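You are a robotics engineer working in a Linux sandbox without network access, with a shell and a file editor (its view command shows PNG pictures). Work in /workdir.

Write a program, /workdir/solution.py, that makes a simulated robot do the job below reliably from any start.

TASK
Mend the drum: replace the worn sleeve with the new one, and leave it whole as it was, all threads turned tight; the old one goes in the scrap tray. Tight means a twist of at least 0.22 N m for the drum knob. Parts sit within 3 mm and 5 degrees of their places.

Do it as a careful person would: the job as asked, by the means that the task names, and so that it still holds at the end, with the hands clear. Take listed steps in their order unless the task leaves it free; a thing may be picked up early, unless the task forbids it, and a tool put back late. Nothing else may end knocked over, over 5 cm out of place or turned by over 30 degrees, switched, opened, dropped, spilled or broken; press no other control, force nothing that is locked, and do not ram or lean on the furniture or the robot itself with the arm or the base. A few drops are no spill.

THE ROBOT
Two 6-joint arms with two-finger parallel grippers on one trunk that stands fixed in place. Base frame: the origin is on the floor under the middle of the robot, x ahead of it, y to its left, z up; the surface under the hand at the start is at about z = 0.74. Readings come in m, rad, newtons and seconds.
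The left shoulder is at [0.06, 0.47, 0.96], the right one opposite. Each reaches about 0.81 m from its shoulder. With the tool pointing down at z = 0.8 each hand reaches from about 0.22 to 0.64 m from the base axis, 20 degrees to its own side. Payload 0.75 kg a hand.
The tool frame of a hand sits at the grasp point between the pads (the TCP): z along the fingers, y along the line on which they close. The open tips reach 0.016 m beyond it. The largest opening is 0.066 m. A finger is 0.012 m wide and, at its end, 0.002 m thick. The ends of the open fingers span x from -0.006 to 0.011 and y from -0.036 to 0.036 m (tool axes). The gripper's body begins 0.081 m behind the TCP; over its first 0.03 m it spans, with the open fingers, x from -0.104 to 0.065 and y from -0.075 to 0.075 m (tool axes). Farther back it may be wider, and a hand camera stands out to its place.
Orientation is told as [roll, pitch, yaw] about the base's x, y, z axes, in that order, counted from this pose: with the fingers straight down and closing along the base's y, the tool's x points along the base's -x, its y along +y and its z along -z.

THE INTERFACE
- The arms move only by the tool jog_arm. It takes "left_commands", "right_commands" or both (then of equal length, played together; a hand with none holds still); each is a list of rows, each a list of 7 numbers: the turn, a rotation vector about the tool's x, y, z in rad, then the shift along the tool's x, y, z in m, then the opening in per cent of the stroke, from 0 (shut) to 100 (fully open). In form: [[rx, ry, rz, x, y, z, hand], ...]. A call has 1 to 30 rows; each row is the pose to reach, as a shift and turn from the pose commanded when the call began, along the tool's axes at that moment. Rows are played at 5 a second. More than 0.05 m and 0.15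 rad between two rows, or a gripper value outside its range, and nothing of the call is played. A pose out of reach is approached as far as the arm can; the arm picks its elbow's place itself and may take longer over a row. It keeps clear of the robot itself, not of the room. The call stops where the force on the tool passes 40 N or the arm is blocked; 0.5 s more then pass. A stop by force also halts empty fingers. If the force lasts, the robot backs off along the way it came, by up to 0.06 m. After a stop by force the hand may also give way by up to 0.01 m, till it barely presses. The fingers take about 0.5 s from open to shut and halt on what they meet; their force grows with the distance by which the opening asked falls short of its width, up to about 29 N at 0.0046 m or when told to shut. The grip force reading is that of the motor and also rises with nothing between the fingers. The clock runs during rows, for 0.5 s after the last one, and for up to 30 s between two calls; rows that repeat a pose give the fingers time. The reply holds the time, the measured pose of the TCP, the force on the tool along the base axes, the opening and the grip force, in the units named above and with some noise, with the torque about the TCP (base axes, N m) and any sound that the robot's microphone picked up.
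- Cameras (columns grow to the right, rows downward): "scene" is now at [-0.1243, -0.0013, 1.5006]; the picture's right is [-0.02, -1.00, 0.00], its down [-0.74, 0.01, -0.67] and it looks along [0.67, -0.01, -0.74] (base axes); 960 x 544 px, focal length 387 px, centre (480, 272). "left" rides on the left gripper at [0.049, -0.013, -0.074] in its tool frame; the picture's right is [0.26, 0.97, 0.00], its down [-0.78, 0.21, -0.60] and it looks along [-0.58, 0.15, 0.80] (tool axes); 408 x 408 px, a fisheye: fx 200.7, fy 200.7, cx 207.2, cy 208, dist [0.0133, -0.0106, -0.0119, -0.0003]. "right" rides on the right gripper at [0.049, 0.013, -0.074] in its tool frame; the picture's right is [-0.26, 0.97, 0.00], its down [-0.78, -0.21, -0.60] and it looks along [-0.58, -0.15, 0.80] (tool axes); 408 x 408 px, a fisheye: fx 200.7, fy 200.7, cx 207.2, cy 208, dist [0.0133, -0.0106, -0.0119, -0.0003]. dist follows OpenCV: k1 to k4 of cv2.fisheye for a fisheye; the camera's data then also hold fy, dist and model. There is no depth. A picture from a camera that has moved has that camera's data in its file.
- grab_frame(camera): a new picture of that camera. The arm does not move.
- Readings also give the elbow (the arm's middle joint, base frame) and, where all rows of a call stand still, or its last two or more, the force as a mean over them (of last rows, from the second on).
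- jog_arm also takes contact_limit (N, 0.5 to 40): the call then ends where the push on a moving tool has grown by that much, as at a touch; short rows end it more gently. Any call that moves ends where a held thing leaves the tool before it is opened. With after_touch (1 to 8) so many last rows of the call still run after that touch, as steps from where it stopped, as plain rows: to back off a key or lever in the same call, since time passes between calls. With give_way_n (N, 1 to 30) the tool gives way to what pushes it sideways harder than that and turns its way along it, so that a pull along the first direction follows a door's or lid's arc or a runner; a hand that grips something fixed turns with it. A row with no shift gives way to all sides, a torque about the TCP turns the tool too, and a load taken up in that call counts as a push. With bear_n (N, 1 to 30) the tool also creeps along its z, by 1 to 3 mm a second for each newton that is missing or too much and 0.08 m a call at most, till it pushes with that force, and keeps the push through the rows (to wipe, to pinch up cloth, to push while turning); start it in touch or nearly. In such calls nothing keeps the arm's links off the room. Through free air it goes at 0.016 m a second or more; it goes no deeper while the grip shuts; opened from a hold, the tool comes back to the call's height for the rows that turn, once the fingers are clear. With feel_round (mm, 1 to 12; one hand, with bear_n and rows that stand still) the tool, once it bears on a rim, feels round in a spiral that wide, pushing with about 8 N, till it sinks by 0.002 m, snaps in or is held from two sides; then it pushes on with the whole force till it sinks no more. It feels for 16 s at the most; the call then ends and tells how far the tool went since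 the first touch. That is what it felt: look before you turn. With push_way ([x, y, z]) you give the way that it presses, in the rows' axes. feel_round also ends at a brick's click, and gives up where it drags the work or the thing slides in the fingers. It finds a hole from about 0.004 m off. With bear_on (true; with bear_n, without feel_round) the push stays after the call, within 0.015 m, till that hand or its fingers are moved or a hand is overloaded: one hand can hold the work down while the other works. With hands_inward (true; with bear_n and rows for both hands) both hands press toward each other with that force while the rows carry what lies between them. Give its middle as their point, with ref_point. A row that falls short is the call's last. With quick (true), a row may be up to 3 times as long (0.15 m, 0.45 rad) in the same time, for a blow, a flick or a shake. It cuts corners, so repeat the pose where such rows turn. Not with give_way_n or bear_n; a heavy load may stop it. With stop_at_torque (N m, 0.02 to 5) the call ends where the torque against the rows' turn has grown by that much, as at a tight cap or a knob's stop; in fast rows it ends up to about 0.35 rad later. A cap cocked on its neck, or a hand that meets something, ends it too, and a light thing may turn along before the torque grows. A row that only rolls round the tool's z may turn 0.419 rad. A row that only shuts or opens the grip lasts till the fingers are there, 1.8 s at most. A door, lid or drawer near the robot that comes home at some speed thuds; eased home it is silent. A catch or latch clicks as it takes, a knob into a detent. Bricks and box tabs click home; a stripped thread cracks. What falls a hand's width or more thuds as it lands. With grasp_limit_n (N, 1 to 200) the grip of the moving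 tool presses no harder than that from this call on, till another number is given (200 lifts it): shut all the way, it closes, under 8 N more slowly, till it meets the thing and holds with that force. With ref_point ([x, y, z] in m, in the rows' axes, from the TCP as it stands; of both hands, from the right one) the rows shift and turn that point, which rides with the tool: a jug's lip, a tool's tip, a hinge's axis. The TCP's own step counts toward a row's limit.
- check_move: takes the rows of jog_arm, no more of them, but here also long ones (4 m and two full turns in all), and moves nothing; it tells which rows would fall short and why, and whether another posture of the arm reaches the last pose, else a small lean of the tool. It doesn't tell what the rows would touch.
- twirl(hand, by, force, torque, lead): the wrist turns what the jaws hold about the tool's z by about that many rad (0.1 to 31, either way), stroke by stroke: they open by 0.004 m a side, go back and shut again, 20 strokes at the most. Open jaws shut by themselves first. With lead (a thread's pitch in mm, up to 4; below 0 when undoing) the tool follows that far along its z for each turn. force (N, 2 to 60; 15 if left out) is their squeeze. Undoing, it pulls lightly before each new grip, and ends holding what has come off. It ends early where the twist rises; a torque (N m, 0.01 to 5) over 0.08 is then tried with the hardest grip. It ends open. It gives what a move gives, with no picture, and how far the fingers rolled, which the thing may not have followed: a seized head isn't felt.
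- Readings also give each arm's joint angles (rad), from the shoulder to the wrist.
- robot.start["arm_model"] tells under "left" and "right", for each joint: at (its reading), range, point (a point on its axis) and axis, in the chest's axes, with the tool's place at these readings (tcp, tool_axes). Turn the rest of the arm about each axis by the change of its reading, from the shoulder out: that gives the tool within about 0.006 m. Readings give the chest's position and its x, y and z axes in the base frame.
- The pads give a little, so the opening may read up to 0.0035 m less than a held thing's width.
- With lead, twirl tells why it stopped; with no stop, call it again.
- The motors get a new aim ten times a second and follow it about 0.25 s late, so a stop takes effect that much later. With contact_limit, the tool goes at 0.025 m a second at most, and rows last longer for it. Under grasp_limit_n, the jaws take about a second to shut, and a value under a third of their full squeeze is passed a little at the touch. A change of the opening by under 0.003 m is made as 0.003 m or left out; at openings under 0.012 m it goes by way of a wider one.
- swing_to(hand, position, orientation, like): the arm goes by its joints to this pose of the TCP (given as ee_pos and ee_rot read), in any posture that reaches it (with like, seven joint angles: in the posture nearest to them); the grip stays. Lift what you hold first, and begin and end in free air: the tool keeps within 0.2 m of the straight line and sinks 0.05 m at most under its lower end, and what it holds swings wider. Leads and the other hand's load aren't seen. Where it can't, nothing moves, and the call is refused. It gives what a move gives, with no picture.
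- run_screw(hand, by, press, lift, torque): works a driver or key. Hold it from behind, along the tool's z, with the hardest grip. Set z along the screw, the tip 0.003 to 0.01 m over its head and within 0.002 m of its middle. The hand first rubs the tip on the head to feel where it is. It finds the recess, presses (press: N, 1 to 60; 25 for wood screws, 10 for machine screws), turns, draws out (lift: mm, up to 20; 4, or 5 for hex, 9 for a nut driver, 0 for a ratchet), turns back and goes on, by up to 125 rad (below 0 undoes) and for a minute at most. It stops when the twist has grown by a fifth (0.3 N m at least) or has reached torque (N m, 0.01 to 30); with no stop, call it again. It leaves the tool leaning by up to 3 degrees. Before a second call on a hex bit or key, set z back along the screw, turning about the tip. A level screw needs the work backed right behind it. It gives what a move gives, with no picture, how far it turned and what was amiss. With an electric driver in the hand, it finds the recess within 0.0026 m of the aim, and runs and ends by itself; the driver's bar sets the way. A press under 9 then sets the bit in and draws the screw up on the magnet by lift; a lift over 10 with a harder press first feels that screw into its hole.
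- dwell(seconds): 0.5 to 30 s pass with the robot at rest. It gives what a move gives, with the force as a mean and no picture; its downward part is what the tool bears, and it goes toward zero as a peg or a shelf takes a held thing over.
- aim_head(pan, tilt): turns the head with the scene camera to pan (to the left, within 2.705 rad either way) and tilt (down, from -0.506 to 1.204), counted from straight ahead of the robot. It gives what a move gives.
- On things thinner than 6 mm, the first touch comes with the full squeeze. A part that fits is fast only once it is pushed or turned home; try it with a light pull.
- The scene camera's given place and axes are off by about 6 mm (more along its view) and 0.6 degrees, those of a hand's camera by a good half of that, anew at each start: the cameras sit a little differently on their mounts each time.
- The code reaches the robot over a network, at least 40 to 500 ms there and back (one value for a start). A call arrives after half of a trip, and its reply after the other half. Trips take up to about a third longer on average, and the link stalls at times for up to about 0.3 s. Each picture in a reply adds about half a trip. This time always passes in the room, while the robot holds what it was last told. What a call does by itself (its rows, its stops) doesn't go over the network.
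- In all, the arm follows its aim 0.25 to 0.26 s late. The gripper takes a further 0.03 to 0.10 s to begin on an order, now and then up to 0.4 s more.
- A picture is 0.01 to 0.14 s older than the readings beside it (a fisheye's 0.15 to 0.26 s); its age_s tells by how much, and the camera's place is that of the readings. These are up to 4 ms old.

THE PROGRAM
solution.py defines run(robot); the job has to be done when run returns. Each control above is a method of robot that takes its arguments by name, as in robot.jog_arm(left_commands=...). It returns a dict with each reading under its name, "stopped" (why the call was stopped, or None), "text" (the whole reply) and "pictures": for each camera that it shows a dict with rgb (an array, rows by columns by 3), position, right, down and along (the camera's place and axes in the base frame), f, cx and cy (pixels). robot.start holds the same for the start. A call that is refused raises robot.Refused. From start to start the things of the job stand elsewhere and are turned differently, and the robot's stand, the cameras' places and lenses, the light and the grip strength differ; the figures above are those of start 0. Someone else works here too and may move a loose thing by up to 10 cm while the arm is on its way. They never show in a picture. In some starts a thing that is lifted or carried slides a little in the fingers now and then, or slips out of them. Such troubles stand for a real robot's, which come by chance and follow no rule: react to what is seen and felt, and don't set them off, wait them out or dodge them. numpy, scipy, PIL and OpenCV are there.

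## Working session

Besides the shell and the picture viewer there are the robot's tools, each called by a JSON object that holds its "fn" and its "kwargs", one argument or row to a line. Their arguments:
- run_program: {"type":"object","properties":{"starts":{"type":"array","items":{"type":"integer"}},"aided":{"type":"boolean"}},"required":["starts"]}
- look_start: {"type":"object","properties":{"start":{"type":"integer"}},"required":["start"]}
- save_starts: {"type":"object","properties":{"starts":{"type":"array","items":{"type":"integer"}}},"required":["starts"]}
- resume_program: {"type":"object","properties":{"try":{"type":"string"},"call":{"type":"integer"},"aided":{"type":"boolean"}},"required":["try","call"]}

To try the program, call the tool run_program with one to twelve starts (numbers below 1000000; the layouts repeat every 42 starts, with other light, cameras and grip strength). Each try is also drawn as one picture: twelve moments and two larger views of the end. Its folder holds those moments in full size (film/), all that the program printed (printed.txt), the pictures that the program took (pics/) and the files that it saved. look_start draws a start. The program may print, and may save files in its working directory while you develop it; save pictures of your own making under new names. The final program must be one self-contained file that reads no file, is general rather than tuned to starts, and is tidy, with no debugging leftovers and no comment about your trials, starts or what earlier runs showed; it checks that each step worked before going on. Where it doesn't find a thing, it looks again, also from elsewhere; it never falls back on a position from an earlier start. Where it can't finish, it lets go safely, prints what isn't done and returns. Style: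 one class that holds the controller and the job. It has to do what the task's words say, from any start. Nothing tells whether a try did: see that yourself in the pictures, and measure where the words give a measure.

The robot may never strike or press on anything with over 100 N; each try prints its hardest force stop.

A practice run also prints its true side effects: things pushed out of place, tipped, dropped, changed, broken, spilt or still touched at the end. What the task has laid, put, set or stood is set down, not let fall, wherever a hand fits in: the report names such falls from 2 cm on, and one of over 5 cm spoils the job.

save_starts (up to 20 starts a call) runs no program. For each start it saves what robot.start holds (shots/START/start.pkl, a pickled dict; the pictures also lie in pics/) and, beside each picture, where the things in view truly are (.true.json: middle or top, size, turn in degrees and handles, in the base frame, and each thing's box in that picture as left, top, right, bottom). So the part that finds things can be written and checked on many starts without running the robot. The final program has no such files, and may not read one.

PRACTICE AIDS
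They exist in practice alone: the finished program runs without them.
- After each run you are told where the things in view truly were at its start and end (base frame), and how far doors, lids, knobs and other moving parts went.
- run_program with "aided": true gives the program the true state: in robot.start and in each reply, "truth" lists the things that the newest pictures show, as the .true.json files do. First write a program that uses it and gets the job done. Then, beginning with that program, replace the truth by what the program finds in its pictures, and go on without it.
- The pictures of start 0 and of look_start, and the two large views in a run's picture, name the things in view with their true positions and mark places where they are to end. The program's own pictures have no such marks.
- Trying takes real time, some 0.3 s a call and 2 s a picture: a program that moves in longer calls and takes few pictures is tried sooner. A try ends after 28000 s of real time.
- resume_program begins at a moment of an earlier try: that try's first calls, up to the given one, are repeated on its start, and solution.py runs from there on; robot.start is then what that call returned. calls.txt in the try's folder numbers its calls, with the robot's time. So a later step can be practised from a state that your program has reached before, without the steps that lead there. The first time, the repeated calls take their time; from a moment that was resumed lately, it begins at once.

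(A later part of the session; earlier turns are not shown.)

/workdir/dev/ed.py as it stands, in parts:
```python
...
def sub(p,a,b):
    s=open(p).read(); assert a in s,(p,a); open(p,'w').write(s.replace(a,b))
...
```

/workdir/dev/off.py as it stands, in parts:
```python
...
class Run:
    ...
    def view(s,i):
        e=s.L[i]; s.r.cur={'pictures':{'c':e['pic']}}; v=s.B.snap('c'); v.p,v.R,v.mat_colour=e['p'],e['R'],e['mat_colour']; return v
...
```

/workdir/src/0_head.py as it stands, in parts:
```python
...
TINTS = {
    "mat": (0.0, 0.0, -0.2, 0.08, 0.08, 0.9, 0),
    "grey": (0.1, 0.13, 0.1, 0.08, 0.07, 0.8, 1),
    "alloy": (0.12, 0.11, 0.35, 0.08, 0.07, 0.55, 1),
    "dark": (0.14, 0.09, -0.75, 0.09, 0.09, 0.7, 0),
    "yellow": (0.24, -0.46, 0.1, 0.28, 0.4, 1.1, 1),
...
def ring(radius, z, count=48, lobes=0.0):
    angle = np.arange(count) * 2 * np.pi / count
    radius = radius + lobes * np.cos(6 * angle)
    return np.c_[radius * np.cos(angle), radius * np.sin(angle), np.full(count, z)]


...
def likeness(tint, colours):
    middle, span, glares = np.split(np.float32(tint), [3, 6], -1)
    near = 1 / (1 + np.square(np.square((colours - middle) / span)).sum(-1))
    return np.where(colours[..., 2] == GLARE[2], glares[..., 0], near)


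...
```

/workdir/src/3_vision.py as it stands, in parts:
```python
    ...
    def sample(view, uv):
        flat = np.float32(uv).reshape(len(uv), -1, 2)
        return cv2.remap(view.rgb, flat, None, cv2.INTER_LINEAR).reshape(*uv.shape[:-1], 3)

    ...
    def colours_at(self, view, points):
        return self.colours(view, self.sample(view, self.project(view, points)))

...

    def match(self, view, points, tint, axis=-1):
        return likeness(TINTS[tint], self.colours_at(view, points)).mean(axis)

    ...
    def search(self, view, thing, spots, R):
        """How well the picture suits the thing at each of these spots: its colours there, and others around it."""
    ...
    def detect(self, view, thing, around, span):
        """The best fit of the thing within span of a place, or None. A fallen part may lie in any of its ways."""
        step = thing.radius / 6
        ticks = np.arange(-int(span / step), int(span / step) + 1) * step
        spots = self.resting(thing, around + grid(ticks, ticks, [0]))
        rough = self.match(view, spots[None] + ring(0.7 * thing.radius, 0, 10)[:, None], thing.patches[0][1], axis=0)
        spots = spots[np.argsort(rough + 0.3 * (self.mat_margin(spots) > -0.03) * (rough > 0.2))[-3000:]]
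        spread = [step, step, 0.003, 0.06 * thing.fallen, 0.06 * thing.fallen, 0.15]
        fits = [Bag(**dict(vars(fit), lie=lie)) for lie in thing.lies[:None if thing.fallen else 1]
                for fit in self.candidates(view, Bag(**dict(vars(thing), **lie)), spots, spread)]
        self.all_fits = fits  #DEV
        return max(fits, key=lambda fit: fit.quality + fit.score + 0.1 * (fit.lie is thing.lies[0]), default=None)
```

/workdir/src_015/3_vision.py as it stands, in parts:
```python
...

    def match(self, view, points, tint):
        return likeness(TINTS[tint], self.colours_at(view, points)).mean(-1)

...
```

```bash
cd /workdir && cat src/5_job.py src/9_dev.py build.sh dev/ed.py
```

```text
    # ------------------------------------------------------------------ taking and leaving parts

    def close_in(self, arm, thing, lean):
        """Bring the open hand just over the thing, following it if it is moved; returns the tool's axes."""
        height = 0.08
        for _ in range(8):
            R = self.approach(arm, thing, thing.p, lean, True)
            if R is None:
                raise LookupError(f"the {thing.name} has to be taken another way")
            p, before = self.grasp_point(thing, thing.p, R), (thing.p, thing.R)
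            if thing.place == "post":
                p[2] = SPINDLE_Z + 0.005
            self.travel(arm, p + UP * height, R)
            self.locate(self.look(arm), thing)
            shift, spin = size(thing.p - before[0]), abs(wrap(turn_of(thing.R @ before[1].T)[2], np.pi / 3))
            if shift < 0.004 and spin < 0.1 and height < 0.05:
                return R
            height = 0.036 if shift < 0.03 else 0.08
        raise LookupError(f"the {thing.name} does not keep still")

    def hold(self, arm, thing):
        """Check that the shut fingers have the thing."""
        if abs(arm.width - thing.width) > 0.004:
            raise LookupError(f"the fingers missed the {thing.name}")
        p, R = self.pose(arm)
        thing.held = R.T @ (thing.p - p) * [1, 0, 1], R.T @ thing.R
        arm.load, thing.place = thing, "hand"

    def pick(self, arm, thing, lean):
        if arm.opening < 100:
            self.release(arm)
        R = self.close_in(arm, thing, lean)
        p, from_post = self.grasp_point(thing, thing.p, R), thing.place == "post"
        self.move(arm, p * FLAT + UP * min(self.pose(arm)[0][2], SPINDLE_Z + 0.025), R)
        self.move(arm, p + UP * 0.006, R)
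        self.locate(self.look(arm), thing)
        if size(self.grasp_point(thing, thing.p, R) - p) > 0.008:
            raise LookupError(f"the {thing.name} has been moved")
        self.settle(arm, self.grasp_point(thing, thing.p, R), R, 0.0015)
        self.grip(arm, 0, grasp_limit_n=15 if thing.half > 0.015 else 200)
        self.say(arm, "gripped " + thing.name)  #DEV
        self.hold(arm, thing)
        self.lift(arm, from_post)

    def lift(self, arm, from_post):
        thing, (p, R) = arm.load, self.pose(arm)
        rise = SPINDLE_Z + 0.012 + thing.half - thing.p[2] if from_post else 0.02
        if not self.move(arm, p + UP * rise, R, step=0.007, free=False):
            raise LookupError(f"the {thing.name} does not come up")
        self.gauge(arm, self.look(arm))

    @staticmethod
    def carrying_pose(arm, p, R):
        """The tool's pose near R with the held part upright at p."""
        offset, axes = arm.load.held
        R = turn(np.cross(R @ axes[:, 2], UP)) @ R
        return p - R @ offset, R

    def set_down(self, arm, spot, lean):
        """Stand the held part at a spot on the mat, or without one in the tray."""
        thing, in_tray = arm.load, spot is None
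        for _ in range(4):
            p = self.target(thing, "tray") if in_tray else spot
            R = self.approach(arm, thing, p, lean)
            if R is None:
                raise LookupError("the place is out of reach")
            self.travel(arm, *self.carrying_pose(arm, p + UP * (0.09 if in_tray else 0.02), R))
            view = self.look(arm)
            self.gauge(arm, view)
            if not in_tray:
                break
            self.locate(view, self.tray)
            if size(self.target(thing, "tray") - p) < 0.008:
                p = self.target(thing, "tray")
                self.move(arm, *self.carrying_pose(arm, p + UP * 0.035, R))
                break
        else:
            raise LookupError("the tray does not keep still")
        self.move(arm, *self.carrying_pose(arm, p - UP * 0.003, R), step=0.006, free=False)
        self.say(arm, "down")  #DEV
        if self.load_height(arm) > self.height(p) + 0.007:
            raise LookupError(f"something is in the way of the {thing.name}")
        self.release(arm, thing.width + 0.012)
        tcp, R = self.pose(arm)
        thing.p, thing.R, thing.place = p, np.eye(3), "tray" if in_tray else "mat"
        self.move(arm, tcp + UP * 0.045, R)
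        self.locate(self.look(arm), thing)

    def put_aside(self, arm, near):
        """Stand the held part on the nearest free spot that the arm reaches with its present hold."""
        thing, lean = arm.load, lean_of(arm.load.held[1])
        spot = next((spot for spot in self.free_spots(thing, near) if self.can_serve(arm, thing, spot, lean)), None)
        if spot is None:
            raise RuntimeError(f"there is no room for the {thing.name}")
        self.set_down(arm, spot, lean)

    def put_on(self, arm, lean):
        """Slip the held part over the core or the spindle, and down till it rests."""
        thing = arm.load
        for _ in range(4):
            p = self.on_post(SPINDLE_Z - MAT_Z + 0.012 + thing.half)
            R = self.approach(arm, thing, self.on_post(thing.seat), lean)
            if R is None:
                raise LookupError("the post is out of reach")
            self.travel(arm, *self.carrying_pose(arm, p, R))
            view = self.look(arm)
            self.gauge(arm, view)
            self.locate(view, self.post)
            if size((self.post.p - p) * FLAT) < 0.004:
                break
        rest = thing.seat + (THREAD if thing is self.knob else 0)
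        height = thing.entry
        for sweep in (0.0015, 0.002, 0.003, 0.004):
            self.move(arm, *self.carrying_pose(arm, self.on_post(height + 0.004), R))
            view = self.look(arm)
            self.gauge(arm, view)
            self.locate(view, self.post)
            self.settle(arm, *self.carrying_pose(arm, self.on_post(height + 0.003), R), 0.0008)
            self.say(arm, "over")  #DEV
            height = self.work_down(arm, R, rest, sweep)
            if height < rest + 0.0025:
                break
        else:
            raise LookupError(f"the {thing.name} does not go on")
        self.gauge(arm, self.look(arm)); self.note("SEATED", thing.name, self.load_height(arm) - rest, height - rest)  #DEV
        thing.p, thing.place = self.on_post(rest), "post"
        if thing is not self.knob:
            self.release(arm)
            self.move(arm, self.pose(arm)[0] * FLAT + UP * (SPINDLE_Z + 0.025), R)

    def work_down(self, arm, R, rest, sweep):
        """Lower the held part; where it catches, slide it to and fro across the post's axis. Returns its height."""
        height, offset = self.load_height(arm), np.zeros(3)
        for _ in range(12):
            if offset.any():
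                goal = height - 0.004
            else:
                goal = max(height - (0.08 if rest + 0.02 < height < arm.load.entry - 0.004 else 0.01), rest - 0.004)
            self.move(arm, *self.carrying_pose(arm, self.on_post(goal) + offset, R),
                      step=0.002 if offset.any() else 0.005, free=False)
            self.say(arm, f"work {goal:.4f}")  #DEV
            last, height = height, self.load_height(arm)
            if height < rest + 0.0025:
                break
            if height > goal + 0.0025 and (height > last - 0.0015 or not offset.any()):
                p, axes = self.pose(arm)
                offset = turn(UP * 0.3) @ unit((self.post.p - p - axes @ arm.load.held[0]) * FLAT) * sweep
            else:
                offset = np.zeros(3)
        return height

    def load_height(self, arm):
        p, R = self.pose(arm)
        return self.height(p + R @ arm.load.held[0])

    def bring(self, thing, goal):
        while thing.place != goal:
            self.glance()
            arm, lean, spot = self.plan(thing, goal)
            self.note("PLAN", thing.name, goal, arm.name, lean, spot)  #DEV
            self.pick(arm, thing, lean)
            if spot is None and goal == "post":
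                self.put_on(arm, lean)
            else:
                self.set_down(arm, spot, lean)

    # ------------------------------------------------------------------ the knob

    def knob_range(self, arm):
        """The least lean with which the arm can turn the knob, and how far it can then roll to either side."""
        p = self.on_post(self.knob.seat + THREAD)
        for lean in LEANS:
            for limit in np.arange(2.6, 1.0, -0.1):
                R = self.attitude(arm, p, limit, lean)
                if self.overreach(arm, self.grasp_point(self.knob, p, R), R) < (0.0 if lean else 0.008):
                    return lean, limit
        raise RuntimeError("the knob is out of reach")

    def knob_lean(self):
        return max(self.knob_range(self.fitter)[0], self.plan(self.knob, "mat")[1])

    def knob_gap(self):
        return self.height(self.knob.p) - self.knob.seat

    def swing(self, arm, angle, lean, step=0.4, press=0.0, **options):
        """Turn the hand about the knob's axis, anticlockwise from above; False if it was stopped."""
        count = int(abs(angle) / (min(step, 0.1) if lean else step)) + 1
        angles = np.arange(1, count + 1) * angle / count
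        if not lean:
            aims = arm.aim - np.outer(angles, np.eye(6)[5]) * np.sign(arm.axes[5] @ arm.tool[:, 2])
            return self.play(arm, [[0, 0, -a, 0, 0, 0] for a in angles], aims, **options)
        p = self.knob.p
        attitudes = [self.attitude(arm, p, roll, lean) for roll in self.roll_of(arm, p, self.pose(arm)[1]) + angles]
        poses = [(self.grasp_point(self.knob, p - UP * press, R), R) for R in attitudes]
        return self.follow(arm, poses, free=arm.opening > 0, **options)

    def seize_knob(self, arm, way):
        """Take the knob by its flats at the start of a stroke; returns the lean and the stroke's angle."""
        knob = self.knob
        lean, limit = self.knob_range(arm)
        self.release(arm, 0.06)
        roll = self.roll_of(arm, knob.p, self.pose(arm)[1])
        R = self.attitude(arm, knob.p, roll, lean)
        if size(self.pose(arm)[0] - self.grasp_point(knob, knob.p, R)) > 0.01 or size(turn_of(self.pose(arm)[1].T @ R)) > 0.1:
            self.move(arm, self.grasp_point(knob, knob.p, R), R)
        self.swing(arm, -way * ((limit + way * roll) // knob.period) * knob.period, lean)
        before = knob.p
        self.locate(self.look(arm), knob)
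        if size((knob.p - before) * FLAT) > 0.008:
            raise LookupError("the post has been moved")
        roll = self.roll_of(arm, knob.p, self.pose(arm)[1])
        roll += wrap(self.roll_of(arm, knob.p, knob.R) - roll, knob.period)
        R = self.attitude(arm, knob.p, roll, lean)
        self.settle(arm, self.grasp_point(knob, knob.p, R), R, 0.0013)
        self.grip(arm, 0, grasp_limit_n=200)
        if abs(arm.width - knob.width) > 0.004:
            raise LookupError("the fingers missed the knob")
        return lean, way * limit - roll

    def unscrew(self):
        """Turn the knob till a light pull lifts it off, and stand it on the mat."""
        arm, knob = self.fitter, self.knob
        if knob.place != "post":
            return
        self.close_in(arm, knob, self.knob_lean())
        for _ in range(40):
            lean, angle = self.seize_knob(arm, 1)
            gap = self.knob_gap()
            press = 0.009 if gap < 0.0015 else 0.002
            self.nudge(arm, -press)
            if gap < 0.0015:
                self.swing(arm, 0.3, lean, 0.05, press)
                self.say(arm, "crack")  #DEV
                if arm.twist < -0.8:
                    self.swing(arm, -0.2, lean, 0.05, press)
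                    raise LookupError("the knob does not come loose")
                angle -= 0.3
            self.swing(arm, angle, lean, press=0.002)
            if gap + PITCH * angle / (2 * np.pi) > THREAD - 0.0015:
                rise = self.nudge(arm, 0.005)
                self.say(arm, f"pull {gap * 1e3:.2f} {rise * 1e3:.1f}")  #DEV
                if rise > 0.0025:
                    p, R = self.pose(arm)
                    knob.p = p + 0.01 * R[:, 2] - UP * knob.pinch
                    knob.R = self.attitude(arm, p, self.roll_of(arm, p, R)) @ DOWN
                    spot = self.plan(knob, "mat")[2]
                    self.hold(arm, knob)
                    self.lift(arm, True)
                    self.put_aside(arm, spot)
                    return
                self.nudge(arm, -0.001 - rise)
        raise RuntimeError("the knob does not come off")

    def run_down(self, arm, angle, lean):
        """One clockwise stroke, near the seat in short pieces so that the post isn't turned along. False if it binds."""
        late = self.knob_gap() + PITCH * angle / (2 * np.pi) < 0.0015
        press, pieces = (0.009, int(-angle / 0.25) + 1) if late else (0.004, 1)
        self.nudge(arm, -press)
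        return all(self.swing(arm, angle / pieces, lean, 0.13 if late else 0.4, press, stop_at_torque=0.25)
                   and arm.twist < 0.35 for _ in range(pieces))

    def wind_up(self, arm):
        """Bear down and add twist in small steps; True if the knob holds against it."""
        self.nudge(arm, -0.009)
        twists = [0.0]
        while len(twists) < 10 and min(twists[-2:]) < TIGHT:
            p, R = self.pose(arm)
            Q = turn(-0.015 * UP)
            self.send(arm, [arm.aim + self.joints_for(arm, p + 0.01 * (R - Q @ R)[:, 2], Q @ R, arm.q) - arm.q])
            twists.append(arm.twist)
        self.say(arm, f"wind {twists}")  #DEV
        return min(twists[-2:]) >= TIGHT

    def screw(self):
        """Put the knob on and turn it tight. If it doesn't follow the thread, it is taken off again."""
        arm, knob = self.fitter, self.knob
        self.bring(knob, "post")
        if not arm.load:
            self.close_in(arm, knob, self.knob_lean())
        gaps = []
        while len(gaps) < 6 or gaps[-1] < gaps[-6] - 0.0008:
            lean, angle = self.seize_knob(arm, -1)
            gaps.append(self.knob_gap())
            free = self.run_down(arm, angle, lean)
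            self.say(arm, f"screw {gaps[-1] * 1e3:.1f}")  #DEV
            if not free and gaps[-1] < 0.0035 and self.wind_up(arm):
                self.release(arm)
                self.nudge(arm, 0.03)
                self.locate(self.look(arm), knob)
                self.note("FINAL", self.knob_gap())  #DEV
                return
        self.release(arm)
        self.unscrew()
        raise LookupError("the knob does not run down its thread")

    # ------------------------------------------------------------------ the job

    def get_ready(self):
        for arm in self.arms:
            self.calibrate_mount(arm)
            self.park(arm)
        self.take(self.robot.aim_head(pan=0.15, tilt=0.9))
        if not self.find_mat():
            raise RuntimeError("the mat is nowhere to be seen")
        self.take_stock()
        self.fitter = min(self.arms, key=lambda arm: size(arm.points[1] - self.post.p))
        for arm in sorted(self.arms, key=lambda arm: arm is self.fitter):
            way = (self.mat.p - arm.points[1]) * FLAT
            p = arm.points[1] + unit(way) * min(size(way), 0.5) + UP * 0.07
            self.travel(arm, p, self.attitude(arm, p))
            self.look(arm)

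    def recover(self):
        """Get the hands free and clear, and see afresh where things are."""
        for arm in self.arms:
            if arm.load:
                self.lift(arm, True)
                self.put_aside(arm, arm.load.p)
            elif arm.opening < 100:
                self.release(arm)
        self.take_stock()

    def attempt(self, step, *args):
        trouble = None
        for _ in range(7):
            try:
                if trouble:
                    self.recover()
                return step(*args)
            except LookupError as error:
                trouble = error
                self.trouble()  #DEV
        raise RuntimeError(trouble)

    def mend(self):
        self.get_ready()
        self.attempt(self.unscrew)
        for thing, goal in ((self.knob, "mat"), (self.flange, "mat"), (self.blue, "mat"), (self.worn, "tray"),
                            (self.new, "post"), (self.blue, "post"), (self.flange, "post")):
            self.attempt(self.bring, thing, goal)
        self.attempt(self.screw)
        self.park(self.fitter)


import pickle, traceback
np.set_printoptions(suppress=True, linewidth=200, precision=3)
NAMES={'post':'drum setting post','scrap tray':'scrap tray','knob':'drum knob','flange':'thick alloy flange','blue sleeve':'blue fine sleeve','worn sleeve':'worn sleeve','new sleeve':'new sleeve'}
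class Spy:
    def __init__(s,robot): s.r=robot; s.start=robot.start; s.Refused=robot.Refused; s.T={}; s.n=0; s.t=0; s.pics=0; s.eat(robot.start)
    def eat(s,r):
        for t in r.get('truth',[]):
            if 'centre' in t: s.T[t['name']]=t
        s.t=r.get('time',s.t); s.last=r
    def __getattr__(s,k):
        def f(**a):
            s.n+=1; r=getattr(s.r,k)(**a); s.eat(r); return r
        return f
class Dev(DrumMender):
    def __init__(s,robot): s.out=open('notes.txt','w'); s.log=[]; super().__init__(Spy(robot))
    def note(s,*a): print(f'{s.robot.n} t{s.robot.t:.0f}',*a,file=s.out,flush=True)
    def snap(s,camera):
        v=super().snap(camera); v.k=len(s.log); s.log.append((s.robot.last['pictures'][camera],v,dict(s.robot.T))); v.state=next(((a.name,a.q,a.read,a.width) for a in s.arms if a.name==camera),None); return v
    def tr(s,c):
        m=s.robot.T.get('sanding drum parts board')
        return s.mat.p+s.mat.R@turn(-UP*np.radians(m['yaw']+90))@(np.array(c)-np.r_[m['centre'][:2],MAT_Z]) if m else np.array(c)
    def seen(s,v,th,fit):
        t=s.robot.T.get(NAMES[th.name]); o=[]
        if t: o=['true',t['centre'],t.get('yaw'),t.get('tilt')]
        if th.place=='hand': o+=['held',(th.held[0]*1e3).round(1),np.degrees(th.held[1][:2,2]).round(1)]
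        s.note(f'  pic{v.k} m{v.fit.quality:.2f}',th.name,(fit.p*1e3).round(1),f'q{fit.quality:.2f}',*o)
    def heard(s,arm,r):
        extra=[l for l in r['text'].split('\n') if l and not l.startswith(('left','right','chest','head','time','stops so'))]
        if extra: s.note('HEARD',extra,r[arm.name+'_wrist_force'])
    def say(s,arm,tag):
        p,R=s.pose(arm); o=[]
        if arm.load: o=['load-post',((p+R@arm.load.held[0]-s.post.p*FLAT)*1e3).round(1)]
        s.note(tag,(p*1e3).round(1),np.degrees(R[:2,2]).round(1),f'roll {s.roll_of(arm,p,R):.3f} w',arm.width,'Fz',arm.push,'Tz',arm.twist,*o)
    def trouble(s):
        import sys; e=sys.exc_info(); w=[f.name for f in traceback.extract_tb(e[2])]; s.note('TROUBLE',repr(e[1]),w); print('TROUBLE',s.robot.n,repr(e[1])); s.where(*NAMES)
    def where(s,*names):
        if not s.robot.T: return
        s.robot.grab_frame(camera='scene'); T=s.robot.T
        s.note('TRUTH',*[f"{n} {T[NAMES[n]]['centre']} {T[NAMES[n]].get('yaw')} {T[NAMES[n]].get('tilt')};" for n in names if NAMES[n] in T])
def run(robot):
    s=Dev(robot)
    try: s.mend()
    except Exception: s.note(traceback.format_exc()); print(traceback.format_exc()[-300:])
    pickle.dump(dict(mat=(s.mat.p,s.mat.R),log=[dict(pic=p,p=v.p,R=v.R,T=T,mat_colour=v.mat_colour,arm=v.state) for p,v,T in s.log]),open('log.pkl','wb'))
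#!/bin/bash
cd /workdir
if [ "$1" = final ]; then (cat src/[0-8]_*.py | grep -v '#DEV'; printf '\n\ndef run(robot):\n    DrumMender(robot).mend()\n') > solution.py; else cat src/[0-9]_*.py > solution.py; fi
python -m py_compile solution.py && wc -l solution.py
H,K,M,V,P,J,D=['/workdir/src/'+n+'.py' for n in '0_head 1_kin 2_motion 3_vision 4_plan 5_job 9_dev'.split()]
def sub(p,a,b):
    s=open(p).read(); assert a in s,(p,a); open(p,'w').write(s.replace(a,b))
def between(p,a,b,new):
    s=open(p).read(); i=s.index(a); j=s.index(b,i) if b else len(s); open(p,'w').write(s[:i]+new+s[j:])
```

```bash
cd /workdir && cat dev/off.py /tmp/c3.py /tmp/c2.py /tmp/ds.py /tmp/t5.py /tmp/t1.py; ls runs shots dev
```

```text
import sys; sys.path.insert(0,'/workdir/dev')
import glob,pickle,time,numpy as np
from lib import start,truth,dots
src=''.join(open(f).read() for f in sorted(glob.glob('/workdir/src/[0-8]_*.py')))
exec(src)
np.set_printoptions(suppress=True,linewidth=200,precision=2)
NAMES={'post':'drum setting post','scrap tray':'scrap tray','knob':'drum knob','flange':'thick alloy flange','blue sleeve':'blue fine sleeve','worn sleeve':'worn sleeve','new sleeve':'new sleeve'}
class Rb:
    def __init__(s,d): s.start=d; s.cur=d
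    def grab_frame(s,camera): return s.cur
    def dwell(s,seconds): return None
class Off(DrumMender):
    def take(s,r):
        if r: super().take(r)
    def note(s,*a): s.noted=a
    def seen(s,v,t,f): s.lastseen=f
def setmat(B,T):
    m=T['sanding drum parts board'];B.mat.p=np.array([*m['centre'][:2],MAT_Z]);B.mat.R=turn(UP*np.radians(m['yaw']+90))
def pic(v,k=1): return cv2.resize((v.rgb[:,:,::-1]*255).astype(np.uint8),None,fx=k,fy=k,interpolation=cv2.INTER_CUBIC)
def draw(B,im,k=1): dots(im,B.last_fit.uv,k); dots(im,B.last_fit.hit,k,(0,0,255))
def sheet(ims,c=4):
    if not ims: return
    while len(ims)%c: ims.append(ims[0]*0)
    cv2.imwrite('/workdir/v/z.png',np.vstack([np.hstack(ims[i:i+c]) for i in range(0,len(ims),c)]))
class Run:
    def __init__(s,name):
        d=pickle.load(open(f'/workdir/runs/{name}/log.pkl','rb')); s.L=d['log']; s.r=Rb(start(0)); s.B=Off(s.r); s.B.mat.p,s.B.mat.R=d['mat']; s.M=s.L[0]['T'].get('sanding drum parts board')
    def view(s,i):
        e=s.L[i]; s.r.cur={'pictures':{'c':e['pic']}}; v=s.B.snap('c'); v.p,v.R,v.mat_colour=e['p'],e['R'],e['mat_colour']; return v
    def true(s,i,th):
        t=s.L[i]['T'][NAMES[th.name]]; Q=s.B.mat.R@turn(-UP*np.radians(s.M['yaw']+90))
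        return s.B.mat.p+Q@(np.array(t['centre'])-np.r_[s.M['centre'][:2],MAT_Z]),Q@turn(UP*np.radians(t['yaw'] or 0))
exec(open('/tmp/ds.py').read())
ims=[]
for arg in sys.argv[1:]:
    name,tn,idx=arg.split(':'); r=Run(name); B=r.B
    for i in (range(*map(int,idx.split('-'))) if '-' in idx else map(int,idx.split(','))):
        settruth(r,i); v=r.view(i); th=getattr(B,tn); th.fallen=True; th.place='lost'; t0=time.time()
        sc=v.dist is None
        f=B.detect(v,th,B.mat.p if sc else th.p+[.02,.03,0],0.45 if sc else 0.15)
        best={}
        for g in B.all_fits:
            k=round(np.degrees(g.lie['tilt']))
            if k not in best or g.quality+g.score>sum(best[k]): best[k]=(g.score,g.quality)
        print(name,tn,i,'d%.2f'%size(v.p-th.p),'true',r.L[i]['T'][NAMES[th.name]]['tilt'],'|',f and '%.0f %s yaw %.0f'%(np.degrees(np.arccos(f.R[2,2])),((f.p-th.p)*1e3).round(0),np.degrees(np.arctan2(f.R[1,0],f.R[0,0]))),*['%d:%.2f/%.2f'%(k,*b) for k,b in best.items()],'t%.1f'%(time.time()-t0))
        if f and not sc:
            sh=Bag(**dict(vars(th),**f.lie)); B.refine(v,sh,f.p,f.R,[1e-5]*6,(2.5,)); im=pic(v,2.5); draw(B,im,2.5)
            im=cv2.getRectSubPix(im,(250,250),tuple(map(float,B.project(v,f.p)*2.5))); cv2.putText(im,str(i),(5,25),0,0.7,(0,255,255),2); ims.append(im)
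sheet(ims[:24],6)
exec(open('/tmp/ds.py').read())
S={}
for f in sorted(glob.glob('runs/'+sys.argv[1]))[int(sys.argv[2])::2]:
    name=f[5:]; r=Run(name); B=r.B
    sc=[i for i in range(3,len(r.L)) if 'dist' not in r.L[i]['pic']]
    for i in sc[3:5]:
        try: settruth(r,i)
        except Exception as e: print(name,i,e); break
        v=r.view(i)
        for th in B.things[2:]:
            if th.place=='mat':
                ft=B.detect(v,th,B.mat.p+UP*th.half,0.4); ok=ft and size(ft.p-th.p)<0.012
                if not ok:
                    l=B.detect(v,th,th.p,0.01); print(name,i,th.name,'FAIL',ft and (ft.p*1e3,'%.2f %.2f'%(ft.score,ft.quality)),th.p*1e3,l and '%.2f %.2f'%(l.score,l.quality))
                else: S.setdefault(th.name,[]).append((ft.score,ft.quality))
for k,a in S.items(): print(k,len(a),np.percentile(a,[0,10,50],axis=0).T.tolist().__repr__()[:0],np.percentile(a,[0,10,50],axis=0).T.ravel())
# dataset: (view, things' states) from logged runs
exec(open('/workdir/dev/off.py').read())
import re,sys
def events(name):
    ev={}
    for l in open(f'/workdir/runs/{name}/notes.txt'):
        m=re.search(r'pic(\d+) m([\d.]+) ([a-z ]+) \[([^\]]*)\] q([\d.]+)',l)
        if m: ev.setdefault(int(m[1]),{})[m[3]]=(np.array(m[4].split(),float)/1e3,float(m[5]),'held' in l)
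    return ev
def settruth(r,i):
    B=r.B
    if r.M is None: r.M=next((e['T']['sanding drum parts board'] for e in r.L if 'sanding drum parts board' in e['T']),None)
    for th in B.things:
        th.p,th.R=r.true(i,th)
    B.post.p[2]=0.76
    for th in B.things[2:]:
        th.place='post' if size((th.p-B.post.p)*FLAT)<0.01 else 'tray' if size((th.p-B.tray.p)*FLAT)<0.05 and th.p[2]<0.78 else 'mat' if abs(th.p[2]-MAT_Z-th.half)<0.002 else 'hand'
exec(open('/workdir/dev/off.py').read())
for s in range(40):
    d=start(s);T=truth(s);B=Off(Rb(d)); t0=time.time()
    if 'sanding drum parts board' in T: setmat(B,T)
    else: B.find_mat()
    for th in B.things:
        th.p=np.array(T[NAMES[th.name]]['centre']) if NAMES[th.name] in T else B.detect(B.survey(),th,B.mat.p+UP*th.half,.4).p
    B.post.p[2]=.76
    B.fitter = min(B.arms, key=lambda arm: size(arm.points[1] - B.post.p)); o=[s,B.fitter.name[0],np.round(B.knob_range(B.fitter),2)]
    for th,g in ((B.knob,'mat'),(B.flange, "mat"), (B.blue, "mat"), (B.worn, "tray"), (B.new, "post"),(B.blue, "post"), (B.flange, "post"), (B.knob, "post")):
        while th.place!=g and len(o)<20:
            a,l,sp=B.plan(th,g); o+=[th.name[0].upper()+a.name[0]+(str(l)[1:] if l else '')]
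            th.p,th.place=(B.target(th,g),g) if sp is None else (sp,'mat')
    print(*o,'%.1f'%(time.time()-t0))
print(B.arms[0].limits,B.arms[0].at)
exec(open('/workdir/dev/off.py').read())
for s in range(40):
    d=start(s);T=truth(s);B=Off(Rb(d))
    ok=B.find_mat(); m=T.get('sanding drum parts board')
    if not ok or not m: print(s,ok,'no truth'); continue
    out=[s,((B.mat.p-m['centre'])[:2]*1e3).round(),round(np.degrees(turn_of(B.mat.R)[2])-m['yaw']-90,1)]
    setmat(B,T); v=B.survey(); out+=['q%.2f'%v.fit.quality]; bad=0
    for th in (B.post,B.tray,B.new):
        t=time.time(); f=B.detect(v,th,B.mat.p+UP*th.half,.35)
        if not f: out+=[th.name,None]; bad=1; continue
        th.p=f.p
        e=size((f.p-T[NAMES[th.name]]['centre'])[:2]*1e3); bad|=e>5 or f.quality<.5 or f.score<.35
        out+=[th.name[:4],int(e),f and '%.2f/%.2f'%(f.quality,f.score)]
    for A in B.arms:
        ok=B.calibrate_mount(A); v=B.look(A); out+=['|%.2f %.2f %d'%(B.noted[2],v.fit.quality,abs(v.fit.x[:3]).max()*1e3)]; bad|=B.noted[2]<.85 or abs(v.fit.x[:3]).max()>.013
    if bad: print(*out)
print(time.time()-t,A.span,A.hand,{truth(s)['worn sleeve']['centre'][2] for s in range(40)})
dev:
base.py
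ed.py
exp0.py
exp_drop.py
exp_knob.py
exp_lay.py
fing.py
fit.py
lib.py
mont.py
off.py

runs:
003_start0
004_start0
004_start7
005_start0
006_start0
007_start0
007_start10
007_start15
007_start24
008_start0
009_start0
009_start1
009_start10
010_start10
010_start20
010_start28
010_start3
011_start10
012_start10
013_start10
013_start15
013_start6
014_start12
014_start2
014_start24
014_start26
014_start3
014_start5
014_start7
014_start8
015_start11
015_start12
015_start13
015_start16
015_start17
015_start23
015_start24
015_start26
015_start30
015_start39
015_start4
015_start9
016_start4
017_start4
018_start4

shots:
0
1
10
11
12
13
14
15
16
17
18
19
2
20
21
22
23
24
25
26
27
28
29
3
30
31
32
33
34
35
36
37
38
39
4
5
6
7
8
9
```

```bash
cd /workdir && cat > /tmp/e.py <<'EOF'
exec(open('dev/ed.py').read())
sub(V,'''        flat = np.float32(uv).reshape(len(uv), -1, 2)
        return cv2.remap(view.rgb, flat, None, cv2.INTER_LINEAR).reshape(*uv.shape[:-1], 3)''','''        sheet = np.resize(np.float32(uv), (uv.size // 2000 + 1, 1000, 2))
        rgb = cv2.remap(view.rgb, sheet, None, cv2.INTER_LINEAR)
        return rgb.reshape(-1, 3)[:uv.size // 2].reshape(*uv.shape[:-1], 3)''')
sub(V,'''    def match(self, view, points, tint, axis=-1):
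        return likeness(TINTS[tint], self.colours_at(view, points)).mean(axis)''','''    def match(self, view, points, tint):
        return likeness(TINTS[tint], self.colours_at(view, points)).mean(-1)''')
sub(V,"spots[None] + ring(0.7 * thing.radius, 0, 10)[:, None], thing.patches[0][1], axis=0)","spots[:, None] + ring(0.7 * thing.radius, 0, 10), thing.patches[0][1])")
EOF
python /tmp/e.py && timeout 550 python /tmp/c3.py 017_start4:blue:20-26 017_start4:new:30-36 018_start4:new:30,31,32 018_start4:knob:9,11,13,15,19,20,21,27,28,30 016_start4:knob:10-13 016_start4:flange:31-34
```

```text
017_start4 blue 20 d0.17 true 90 | 91 [-0.  1. -2.] yaw 150 0:0.94/0.31 90:0.94/0.60 t0.6
017_start4 blue 21 d0.89 true 90 | 91 [ 2.  2. -2.] yaw 146 0:0.89/0.55 90:0.91/0.65 t0.6
017_start4 blue 22 d0.26 true 90 | 93 [-0. -1. -2.] yaw 149 90:0.92/0.69 t0.5
017_start4 blue 23 d0.21 true 90 | 91 [-0.  0. -2.] yaw 150 0:0.91/0.29 90:0.95/0.69 t0.6
017_start4 blue 24 d0.17 true 90 | 89 [-1.  0. -1.] yaw 150 0:0.92/0.26 90:0.95/0.71 t0.6
017_start4 blue 25 d0.13 true 90 | 90 [-0. -0. -1.] yaw 150 90:0.99/0.60 t0.6
017_start4 new 30 d0.17 true 90 | 91 [ 0. -1. -1.] yaw 179 0:0.95/0.31 90:0.95/0.68 t0.6
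017_start4 new 31 d0.94 true 90 | 90 [ 2.  2. -2.] yaw 178 0:0.81/0.38 90:0.93/0.71 t0.6
017_start4 new 32 d0.26 true 90 | 90 [ 0. -0. -1.] yaw 179 0:0.78/0.24 90:0.95/0.66 t0.6
017_start4 new 33 d0.21 true 90 | 91 [-0.  1. -2.] yaw 179 0:0.90/0.23 90:0.93/0.69 t0.6
017_start4 new 34 d0.17 true 90 | 89 [-0. -0. -1.] yaw 179 0:0.91/0.25 90:0.95/0.69 t0.6
017_start4 new 35 d0.13 true 90 | 90 [ 0. -0. -1.] yaw -1 90:0.96/0.63 t0.6
018_start4 new 30 d0.15 true 0 | 0 [-0. -2. -1.] yaw -0 0:0.81/0.71 90:0.63/0.24 t0.6
018_start4 new 31 d0.25 true 90 | 90 [ 1.  0. -1.] yaw -16 90:0.93/0.71 t0.6
018_start4 new 32 d0.19 true 90 | 91 [ 2.  1. -1.] yaw 165 0:0.86/0.26 90:0.93/0.67 t0.6
018_start4 knob 9 d0.28 true 180 | 176 [ 1. -0. -4.] yaw 25 0:0.40/0.65 43:0.38/0.62 90:0.77/0.50 180:0.84/0.61 t1.6
018_start4 knob 11 d0.28 true 0 | 4 [ 2.  1. -1.] yaw 47 0:0.73/0.74 43:0.74/0.70 90:0.51/0.43 180:0.40/0.42 t1.6
018_start4 knob 13 d0.28 true 180 | 86 [-4. -1.  5.] yaw -175 0:0.38/0.54 43:0.38/0.48 90:0.69/0.48 180:0.64/0.48 t1.6
018_start4 knob 15 d0.25 true 180 | 174 [ 2. -1. -7.] yaw 27 0:0.41/0.49 43:0.41/0.47 90:0.75/0.41 180:0.74/0.58 t1.6
018_start4 knob 19 d0.32 true 43 | 42 [ 1.  1. -0.] yaw -113 0:0.65/0.43 43:0.69/0.71 90:0.71/0.45 180:0.57/0.27 t1.6
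018_start4 knob 20 d0.14 true 43 | 43 [ 1.  0. -1.] yaw -113 0:0.80/0.37 43:0.87/0.96 90:0.80/0.28 180:0.77/0.48 t1.7
018_start4 knob 21 d0.31 true 90 | 90 [ 4. -5.  1.] yaw 30 0:0.33/0.40 43:0.42/0.43 90:0.77/0.51 180:0.64/0.40 t1.6
018_start4 knob 27 d0.27 true 90 | 89 [-5.  1. -1.] yaw -107 0:0.39/0.33 43:0.51/0.44 90:0.81/0.60 180:0.69/0.32 t1.6
018_start4 knob 28 d0.14 true 90 | 89 [-4.  1. -1.] yaw -108 0:0.51/0.26 43:0.55/0.31 90:0.87/0.54 180:0.76/0.33 t1.7
018_start4 knob 30 d0.14 true 90 | 89 [-4.  1. -4.] yaw -80 0:0.46/0.32 43:0.51/0.42 90:0.82/0.27 180:0.71/0.32 t1.6
016_start4 knob 10 d0.92 true 7 | 3 [ 3.  2. -3.] yaw 30 0:0.78/0.77 43:0.72/0.62 90:0.61/0.32 t1.6
016_start4 knob 11 d0.24 true 7 | 8 [-0. -2. -3.] yaw 27 0:0.73/0.82 43:0.71/0.77 90:0.67/0.29 t1.6
016_start4 knob 12 d0.16 true 7 | 6 [-2. -2. -2.] yaw 27 0:0.77/0.81 43:0.75/0.79 90:0.70/0.30 180:0.62/0.40 t1.6
016_start4 flange 31 d0.85 true 0 | 1 [-1.  1.  1.] yaw -0 0:0.87/1.00 t0.1
016_start4 flange 32 d0.26 true 0 | 1 [-1.  0. -1.] yaw 0 0:0.97/1.00 t0.0
016_start4 flange 33 d0.17 true 0 | 1 [-1. -0. -1.] yaw -0 0:0.96/1.00 t0.1
```

```bash
cd /workdir && cat > /tmp/sl.py <<'EOF'
import re,glob,sys,numpy as np
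np.set_printoptions(suppress=True,precision=1)
Q={}
for f in sorted(glob.glob('runs/'+sys.argv[1]+'/notes.txt')):
    last=None
    for l in open(f):
        if 'gripped' in l or 'pull' in l: last=None
        m=re.search(r'pic(\d+) m([\d.]+) ([a-z ]+) \[([^\]]*)\] q([\d.]+).*held \[([^\]]*)\] \[([^\]]*)\]',l)
        if m:
            h=np.array(m[6].split(),float); a=np.array(m[7].split(),float); Q.setdefault(m[3],[]).append(float(m[5]))
            if last and last[0]==m[3] and (np.abs(h-last[1]).max()>1.5 or np.abs(a-last[2]).max()>3.5) or float(m[5])<0.5: print(f[5:-10],'pic',m[1],m[3],'q',m[5],last and last[1:],h,a)
            last=(m[3],h,a)
        if 'SEATED' in l:
            w=l.split(); Q.setdefault('seat '+w[3],[]).append(float(w[-2])*1e3)
for k,v in Q.items(): print(k,len(v),np.percentile(v,[0,5,50,95,100]).round(2).tolist())
EOF
python /tmp/sl.py '01[345]_*'
```

```text
013_start10 pic 29 knob q 0.65 (array([ 2.6, -0.1,  9. ]), array([-25.6,  -2. ])) [ 0.9  0.3 11. ] [-24.7  -1.7]
013_start15 pic 37 worn sleeve q 0.46 (array([ 1. ,  1.1, 15.3]), array([-16.9,  -0.8])) [ 0.8  0.5 15.7] [-16.7  -0.4]
014_start12 pic 33 blue sleeve q 0.92 (array([ 3.5,  0.3, 11. ]), array([0.1, 0. ])) [ 4.1  0.3 17.9] [ 1.2 -0.2]
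014_start12 pic 46 worn sleeve q 0.43 None [ 5.   0.  15.4] [-32.2   0.3]
014_start24 pic 57 worn sleeve q 0.82 (array([ 3.5, -0.4, 14. ]), array([-8.7,  0.1])) [ 3.8 -0.5 20.4] [-6.9 -0.2]
014_start5 pic 19 knob q 0.83 (array([0.3, 0.2, 9.7]), array([-0.3, -0.1])) [ 0.4  0.2 11.5] [-3.6 -0.2]
014_start5 pic 33 blue sleeve q 0.81 (array([ 2.4,  0.2, 11.7]), array([0.1, 0. ])) [ 2.4  0.2 17.8] [-0.1  0.1]
014_start7 pic 19 knob q 0.48 (array([ 1. ,  0.3, 10.1]), array([-0.6,  0.2])) [-7.3  2.6 19.2] [6.3 2.8]
015_start11 pic 55 new sleeve q 0.37 (array([ 0.5,  0.3, 10.5]), array([ 0.4, -0.1])) [ 0.5  0.3 10.5] [ 0.4 -0.1]
015_start11 pic 63 blue sleeve q 0.55 (array([ 2.2,  0.3, 11.5]), array([-0.1,  0.1])) [2.6 0.2 9.7] [ 0.1 -0.7]
015_start11 pic 71 flange q 0.83 (array([ 0.6, -0.1, 12.5]), array([ 0.2, -1. ])) [ 1.6  0.1 10.9] [-0.3 -1.8]
015_start12 pic 46 worn sleeve q 0.79 (array([ 2.4, -0.1, 12.9]), array([-16.7,   0.2])) [ 3.2 -0.7 18.4] [-16.2   0.3]
015_start12 pic 55 new sleeve q 0.39 (array([ 2.3,  0.4, 11.1]), array([-0.2,  0. ])) [ 2.3  0.4 11.1] [-0.2  0. ]
015_start12 pic 69 flange q 0.92 (array([ 1.7,  0.2, 12.2]), array([ 0.4, -0.3])) [ 2.   0.1 17.8] [ 0.1 -0.1]
015_start12 pic 78 knob q 0.93 (array([ 0.2,  0.3, 11.2]), array([ 0.1, -0.3])) [ 0.1  0.1 19.5] [-1.7  0.3]
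015_start13 pic 56 new sleeve q 0.38 (array([ 0.6,  0.6, 11.1]), array([0.6, 0.7])) [ 0.6  0.6 11.1] [0.6 0.7]
015_start13 pic 72 flange q 0.86 (array([ 2.4, -0. , 11.8]), array([-0.3, -1.3])) [3.2 0.  9.7] [-1.1 -2.3]
015_start16 pic 24 flange q 0.09 None [ 2.5  0.  11.6] [ 0. -0.]
015_start16 pic 30 blue sleeve q 0.25 None [ 2.5  0.  10.3] [-0.1  0.1]
015_start16 pic 31 blue sleeve q 0.20 (array([ 2.5,  0. , 10.3]), array([-0.1,  0.1])) [ 2.5  0.  10.3] [-0.1  0.1]
015_start16 pic 64 new sleeve q 0.39 (array([ 4.3,  0.4, 11.7]), array([-0.5,  0.6])) [ 4.3  0.4 11.7] [-0.5  0.6]
015_start17 pic 49 worn sleeve q 0.69 (array([ 2.1, -0.3, 12.9]), array([-16.7,   0.2])) [ 1.4 -1.1 14.9] [-17.1   1. ]
015_start17 pic 58 new sleeve q 0.37 (array([ 1.9,  0.2, 10.3]), array([0.1, 0.3])) [ 1.9  0.2 10.3] [0.1 0.3]
015_start17 pic 66 blue sleeve q 0.61 (array([ 1.8,  0.3, 13.7]), array([0. , 0.1])) [ 2.2  0.3 11.9] [-0.3 -0. ]
015_start23 pic 55 new sleeve q 0.38 (array([ 1. ,  0.3, 10.9]), array([0.2, 0.1])) [ 1.   0.3 10.9] [0.2 0.1]
015_start24 pic 42 blue sleeve q 0.67 (array([ 0.3,  0.3, 10.8]), array([-16.6,   0.1])) [ 1.   0.2 13.8] [-17.9  -0.1]
015_start24 pic 63 new sleeve q 0.80 (array([ 1.7,  0.3, 12.5]), array([-16.8,  -0.1])) [ 2.6  0.4 15.7] [-18.1  -0.1]
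015_start24 pic 65 new sleeve q 0.31 (array([ 2.7,  0.3, 15.6]), array([-18.1,  -0.4])) [ 2.7  0.3 15.6] [-18.1  -0.4]
015_start24 pic 71 blue sleeve q 0.79 (array([ 5.1,  0.5, 15.5]), array([-17.3,   0. ])) [ 6.8  0.3 20. ] [-15.3   0.2]
015_start26 pic 57 new sleeve q 0.43 (array([ 2.1,  0.4, 12.6]), array([-0.3,  0.2])) [ 2.1  0.4 12.6] [-0.3  0.2]
015_start30 pic 18 knob q 0.85 (array([ 1.6,  0.3, 11.6]), array([-0.7,  0.1])) [ 1.6  0.3 14. ] [-2.2 -0.3]
015_start30 pic 25 flange q 0.83 (array([ 2. ,  0.3, 11. ]), array([ 0.4, -0.6])) [ 2.4 -0.1 12.6] [-0.8 -0.9]
015_start30 pic 57 new sleeve q 0.37 (array([ 1.8,  0.5, 12.5]), array([-17.1,  -0.1])) [ 1.8  0.5 12.5] [-17.1  -0.1]
015_start30 pic 65 blue sleeve q 0.61 (array([ 2.9,  0.6, 12.4]), array([-0.3,  0.4])) [ 3.7  0.5 10.4] [-0.5  1.6]
015_start30 pic 80 knob q 0.94 (array([ 0.5,  0.4, 12.4]), array([ 0.3, -0.3])) [ 0.7  0.2 15. ] [-3.5  0.3]
015_start4 pic 49 new sleeve q 0.40 (array([ 1.5,  0.4, 11.8]), array([-0.1,  0.6])) [ 1.5  0.4 11.8] [-0.1  0.6]
015_start9 pic 59 new sleeve q 0.44 (array([ 0.3,  0.3, 11.5]), array([0.1, 0.3])) [ 0.3  0.3 11.5] [0.1 0.3]
knob 101 [0.48, 0.69, 0.85, 0.93, 0.94]
flange 111 [0.09, 0.8, 0.94, 1.0, 1.0]
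blue sleeve 103 [0.2, 0.6, 0.83, 0.9, 0.94]
worn sleeve 65 [0.43, 0.59, 0.76, 0.91, 0.94]
new sleeve 72 [0.31, 0.38, 0.83, 0.93, 0.95]
seat new 11 [-3.69, -3.09, -1.17, -0.47, -0.28]
seat blue 10 [-0.23, -0.18, 0.06, 0.26, 0.27]
seat flange 10 [-1.28, -0.94, -0.11, 1.98, 2.98]
seat knob 9 [-1.7, -1.68, -1.21, -0.4, -0.12]
```

```bash
cd /workdir && grep -n -B6 -A6 "slipped" runs/015_start16/notes.txt | cut -c1-420 | head -40; grep -h HEARD runs/01[45]_*/notes.txt | sed 's/^[0-9]* t[0-9]* //' | sed 's/[0-9.-]\+/N/g' | cut -c1-260 | sort | uniq -c | sort -rn | head -20
```

```text
37-130 t197   pic21 m0.60 post [377.   77.  759.4] q0.74 true [0.389, 0.087, 0.816] -108.0 0
38-133 t199   pic22 m0.56 post [377.   77.4 759.7] q0.71 true [0.389, 0.087, 0.816] -108.0 0
39-137 t203   pic23 m0.46 post [377.   77.8 760.3] q0.74 true [0.389, 0.087, 0.816] -108.0 0
40-139 t206 gripped flange [378.4  75.8 875.9] [-0.  0.] roll 0.000 w 0.0529 Fz 6.5 Tz -0.03
41-142 t209   pic24 m0.60 flange [376.6  78.  897.8] q0.09 true [0.389, 0.087, 0.864] -107.0 0 held [ 2.5  0.  11.6] [ 0. -0.]
42-143 t210 HEARD ['stopped in row 1 (left hand): the held thing left the tool; the commanded pose is now the measured one'] [9.9, -12.2, 3.8]
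43:143 t210 TROUBLE LookupError('the flange slipped out of the fingers') ['attempt', 'bring', 'set_down', 'travel', 'fly', 'follow', 'send', 'play']
44-144 t210 TRUTH post [0.389, 0.087, 0.816] -108.0 0; scrap tray [0.483, -0.184, 0.764] -91.0 0; knob [0.328, 0.209, 0.761] -175.0 0; flange [0.389, 0.087, 0.864] -107.0 0; blue sleeve [0.39, 0.086, 0.839] -108.0 0; worn sleeve [0.39, 0.086, 0.801] -108.0 0; new sleeve [0.552, 0.071, 0.769] -57.0 0;
45-148 t219   pic25 m0.80 post [382.6  79.2 756.7] q0.85 true [0.389, 0.087, 0.816] -108.0 0
46-148 t219   pic25 m0.80 scrap tray [ 474.  -191.9  766.1] q0.93 true [0.483, -0.184, 0.764] -91.0 0
47-148 t219   pic25 m0.80 knob [ 418.  -196.8  759.8] q0.48 true [0.328, 0.209, 0.761] -175.0 0
48-148 t219   pic25 m0.80 flange [ 463.5 -234.   755.5] q0.38 true [0.389, 0.087, 0.864] -107.0 0
49-148 t219   pic25 m0.80 new sleeve [544.6  62.6 766.5] q0.76 true [0.552, 0.071, 0.769] -57.0 0
     13 HEARD ['stopped in row N (left hand): the torque grew by the amount asked; the commanded pose is now the measured one'] [N, N, N]
      1 HEARD ['stopped in row N (right hand): the torque grew by the amount asked; the commanded pose is now the measured one'] [N, N, N]
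      1 HEARD ['stopped in row N (left hand): the held thing left the tool; the commanded pose is now the measured one'] [N, N, N]
      1 HEARD ['stopped in row N (left hand): the force on the tool passed its limit at N N (the readings are from after the stop); the commanded pose is now the measured one'] [N, N, N]
```

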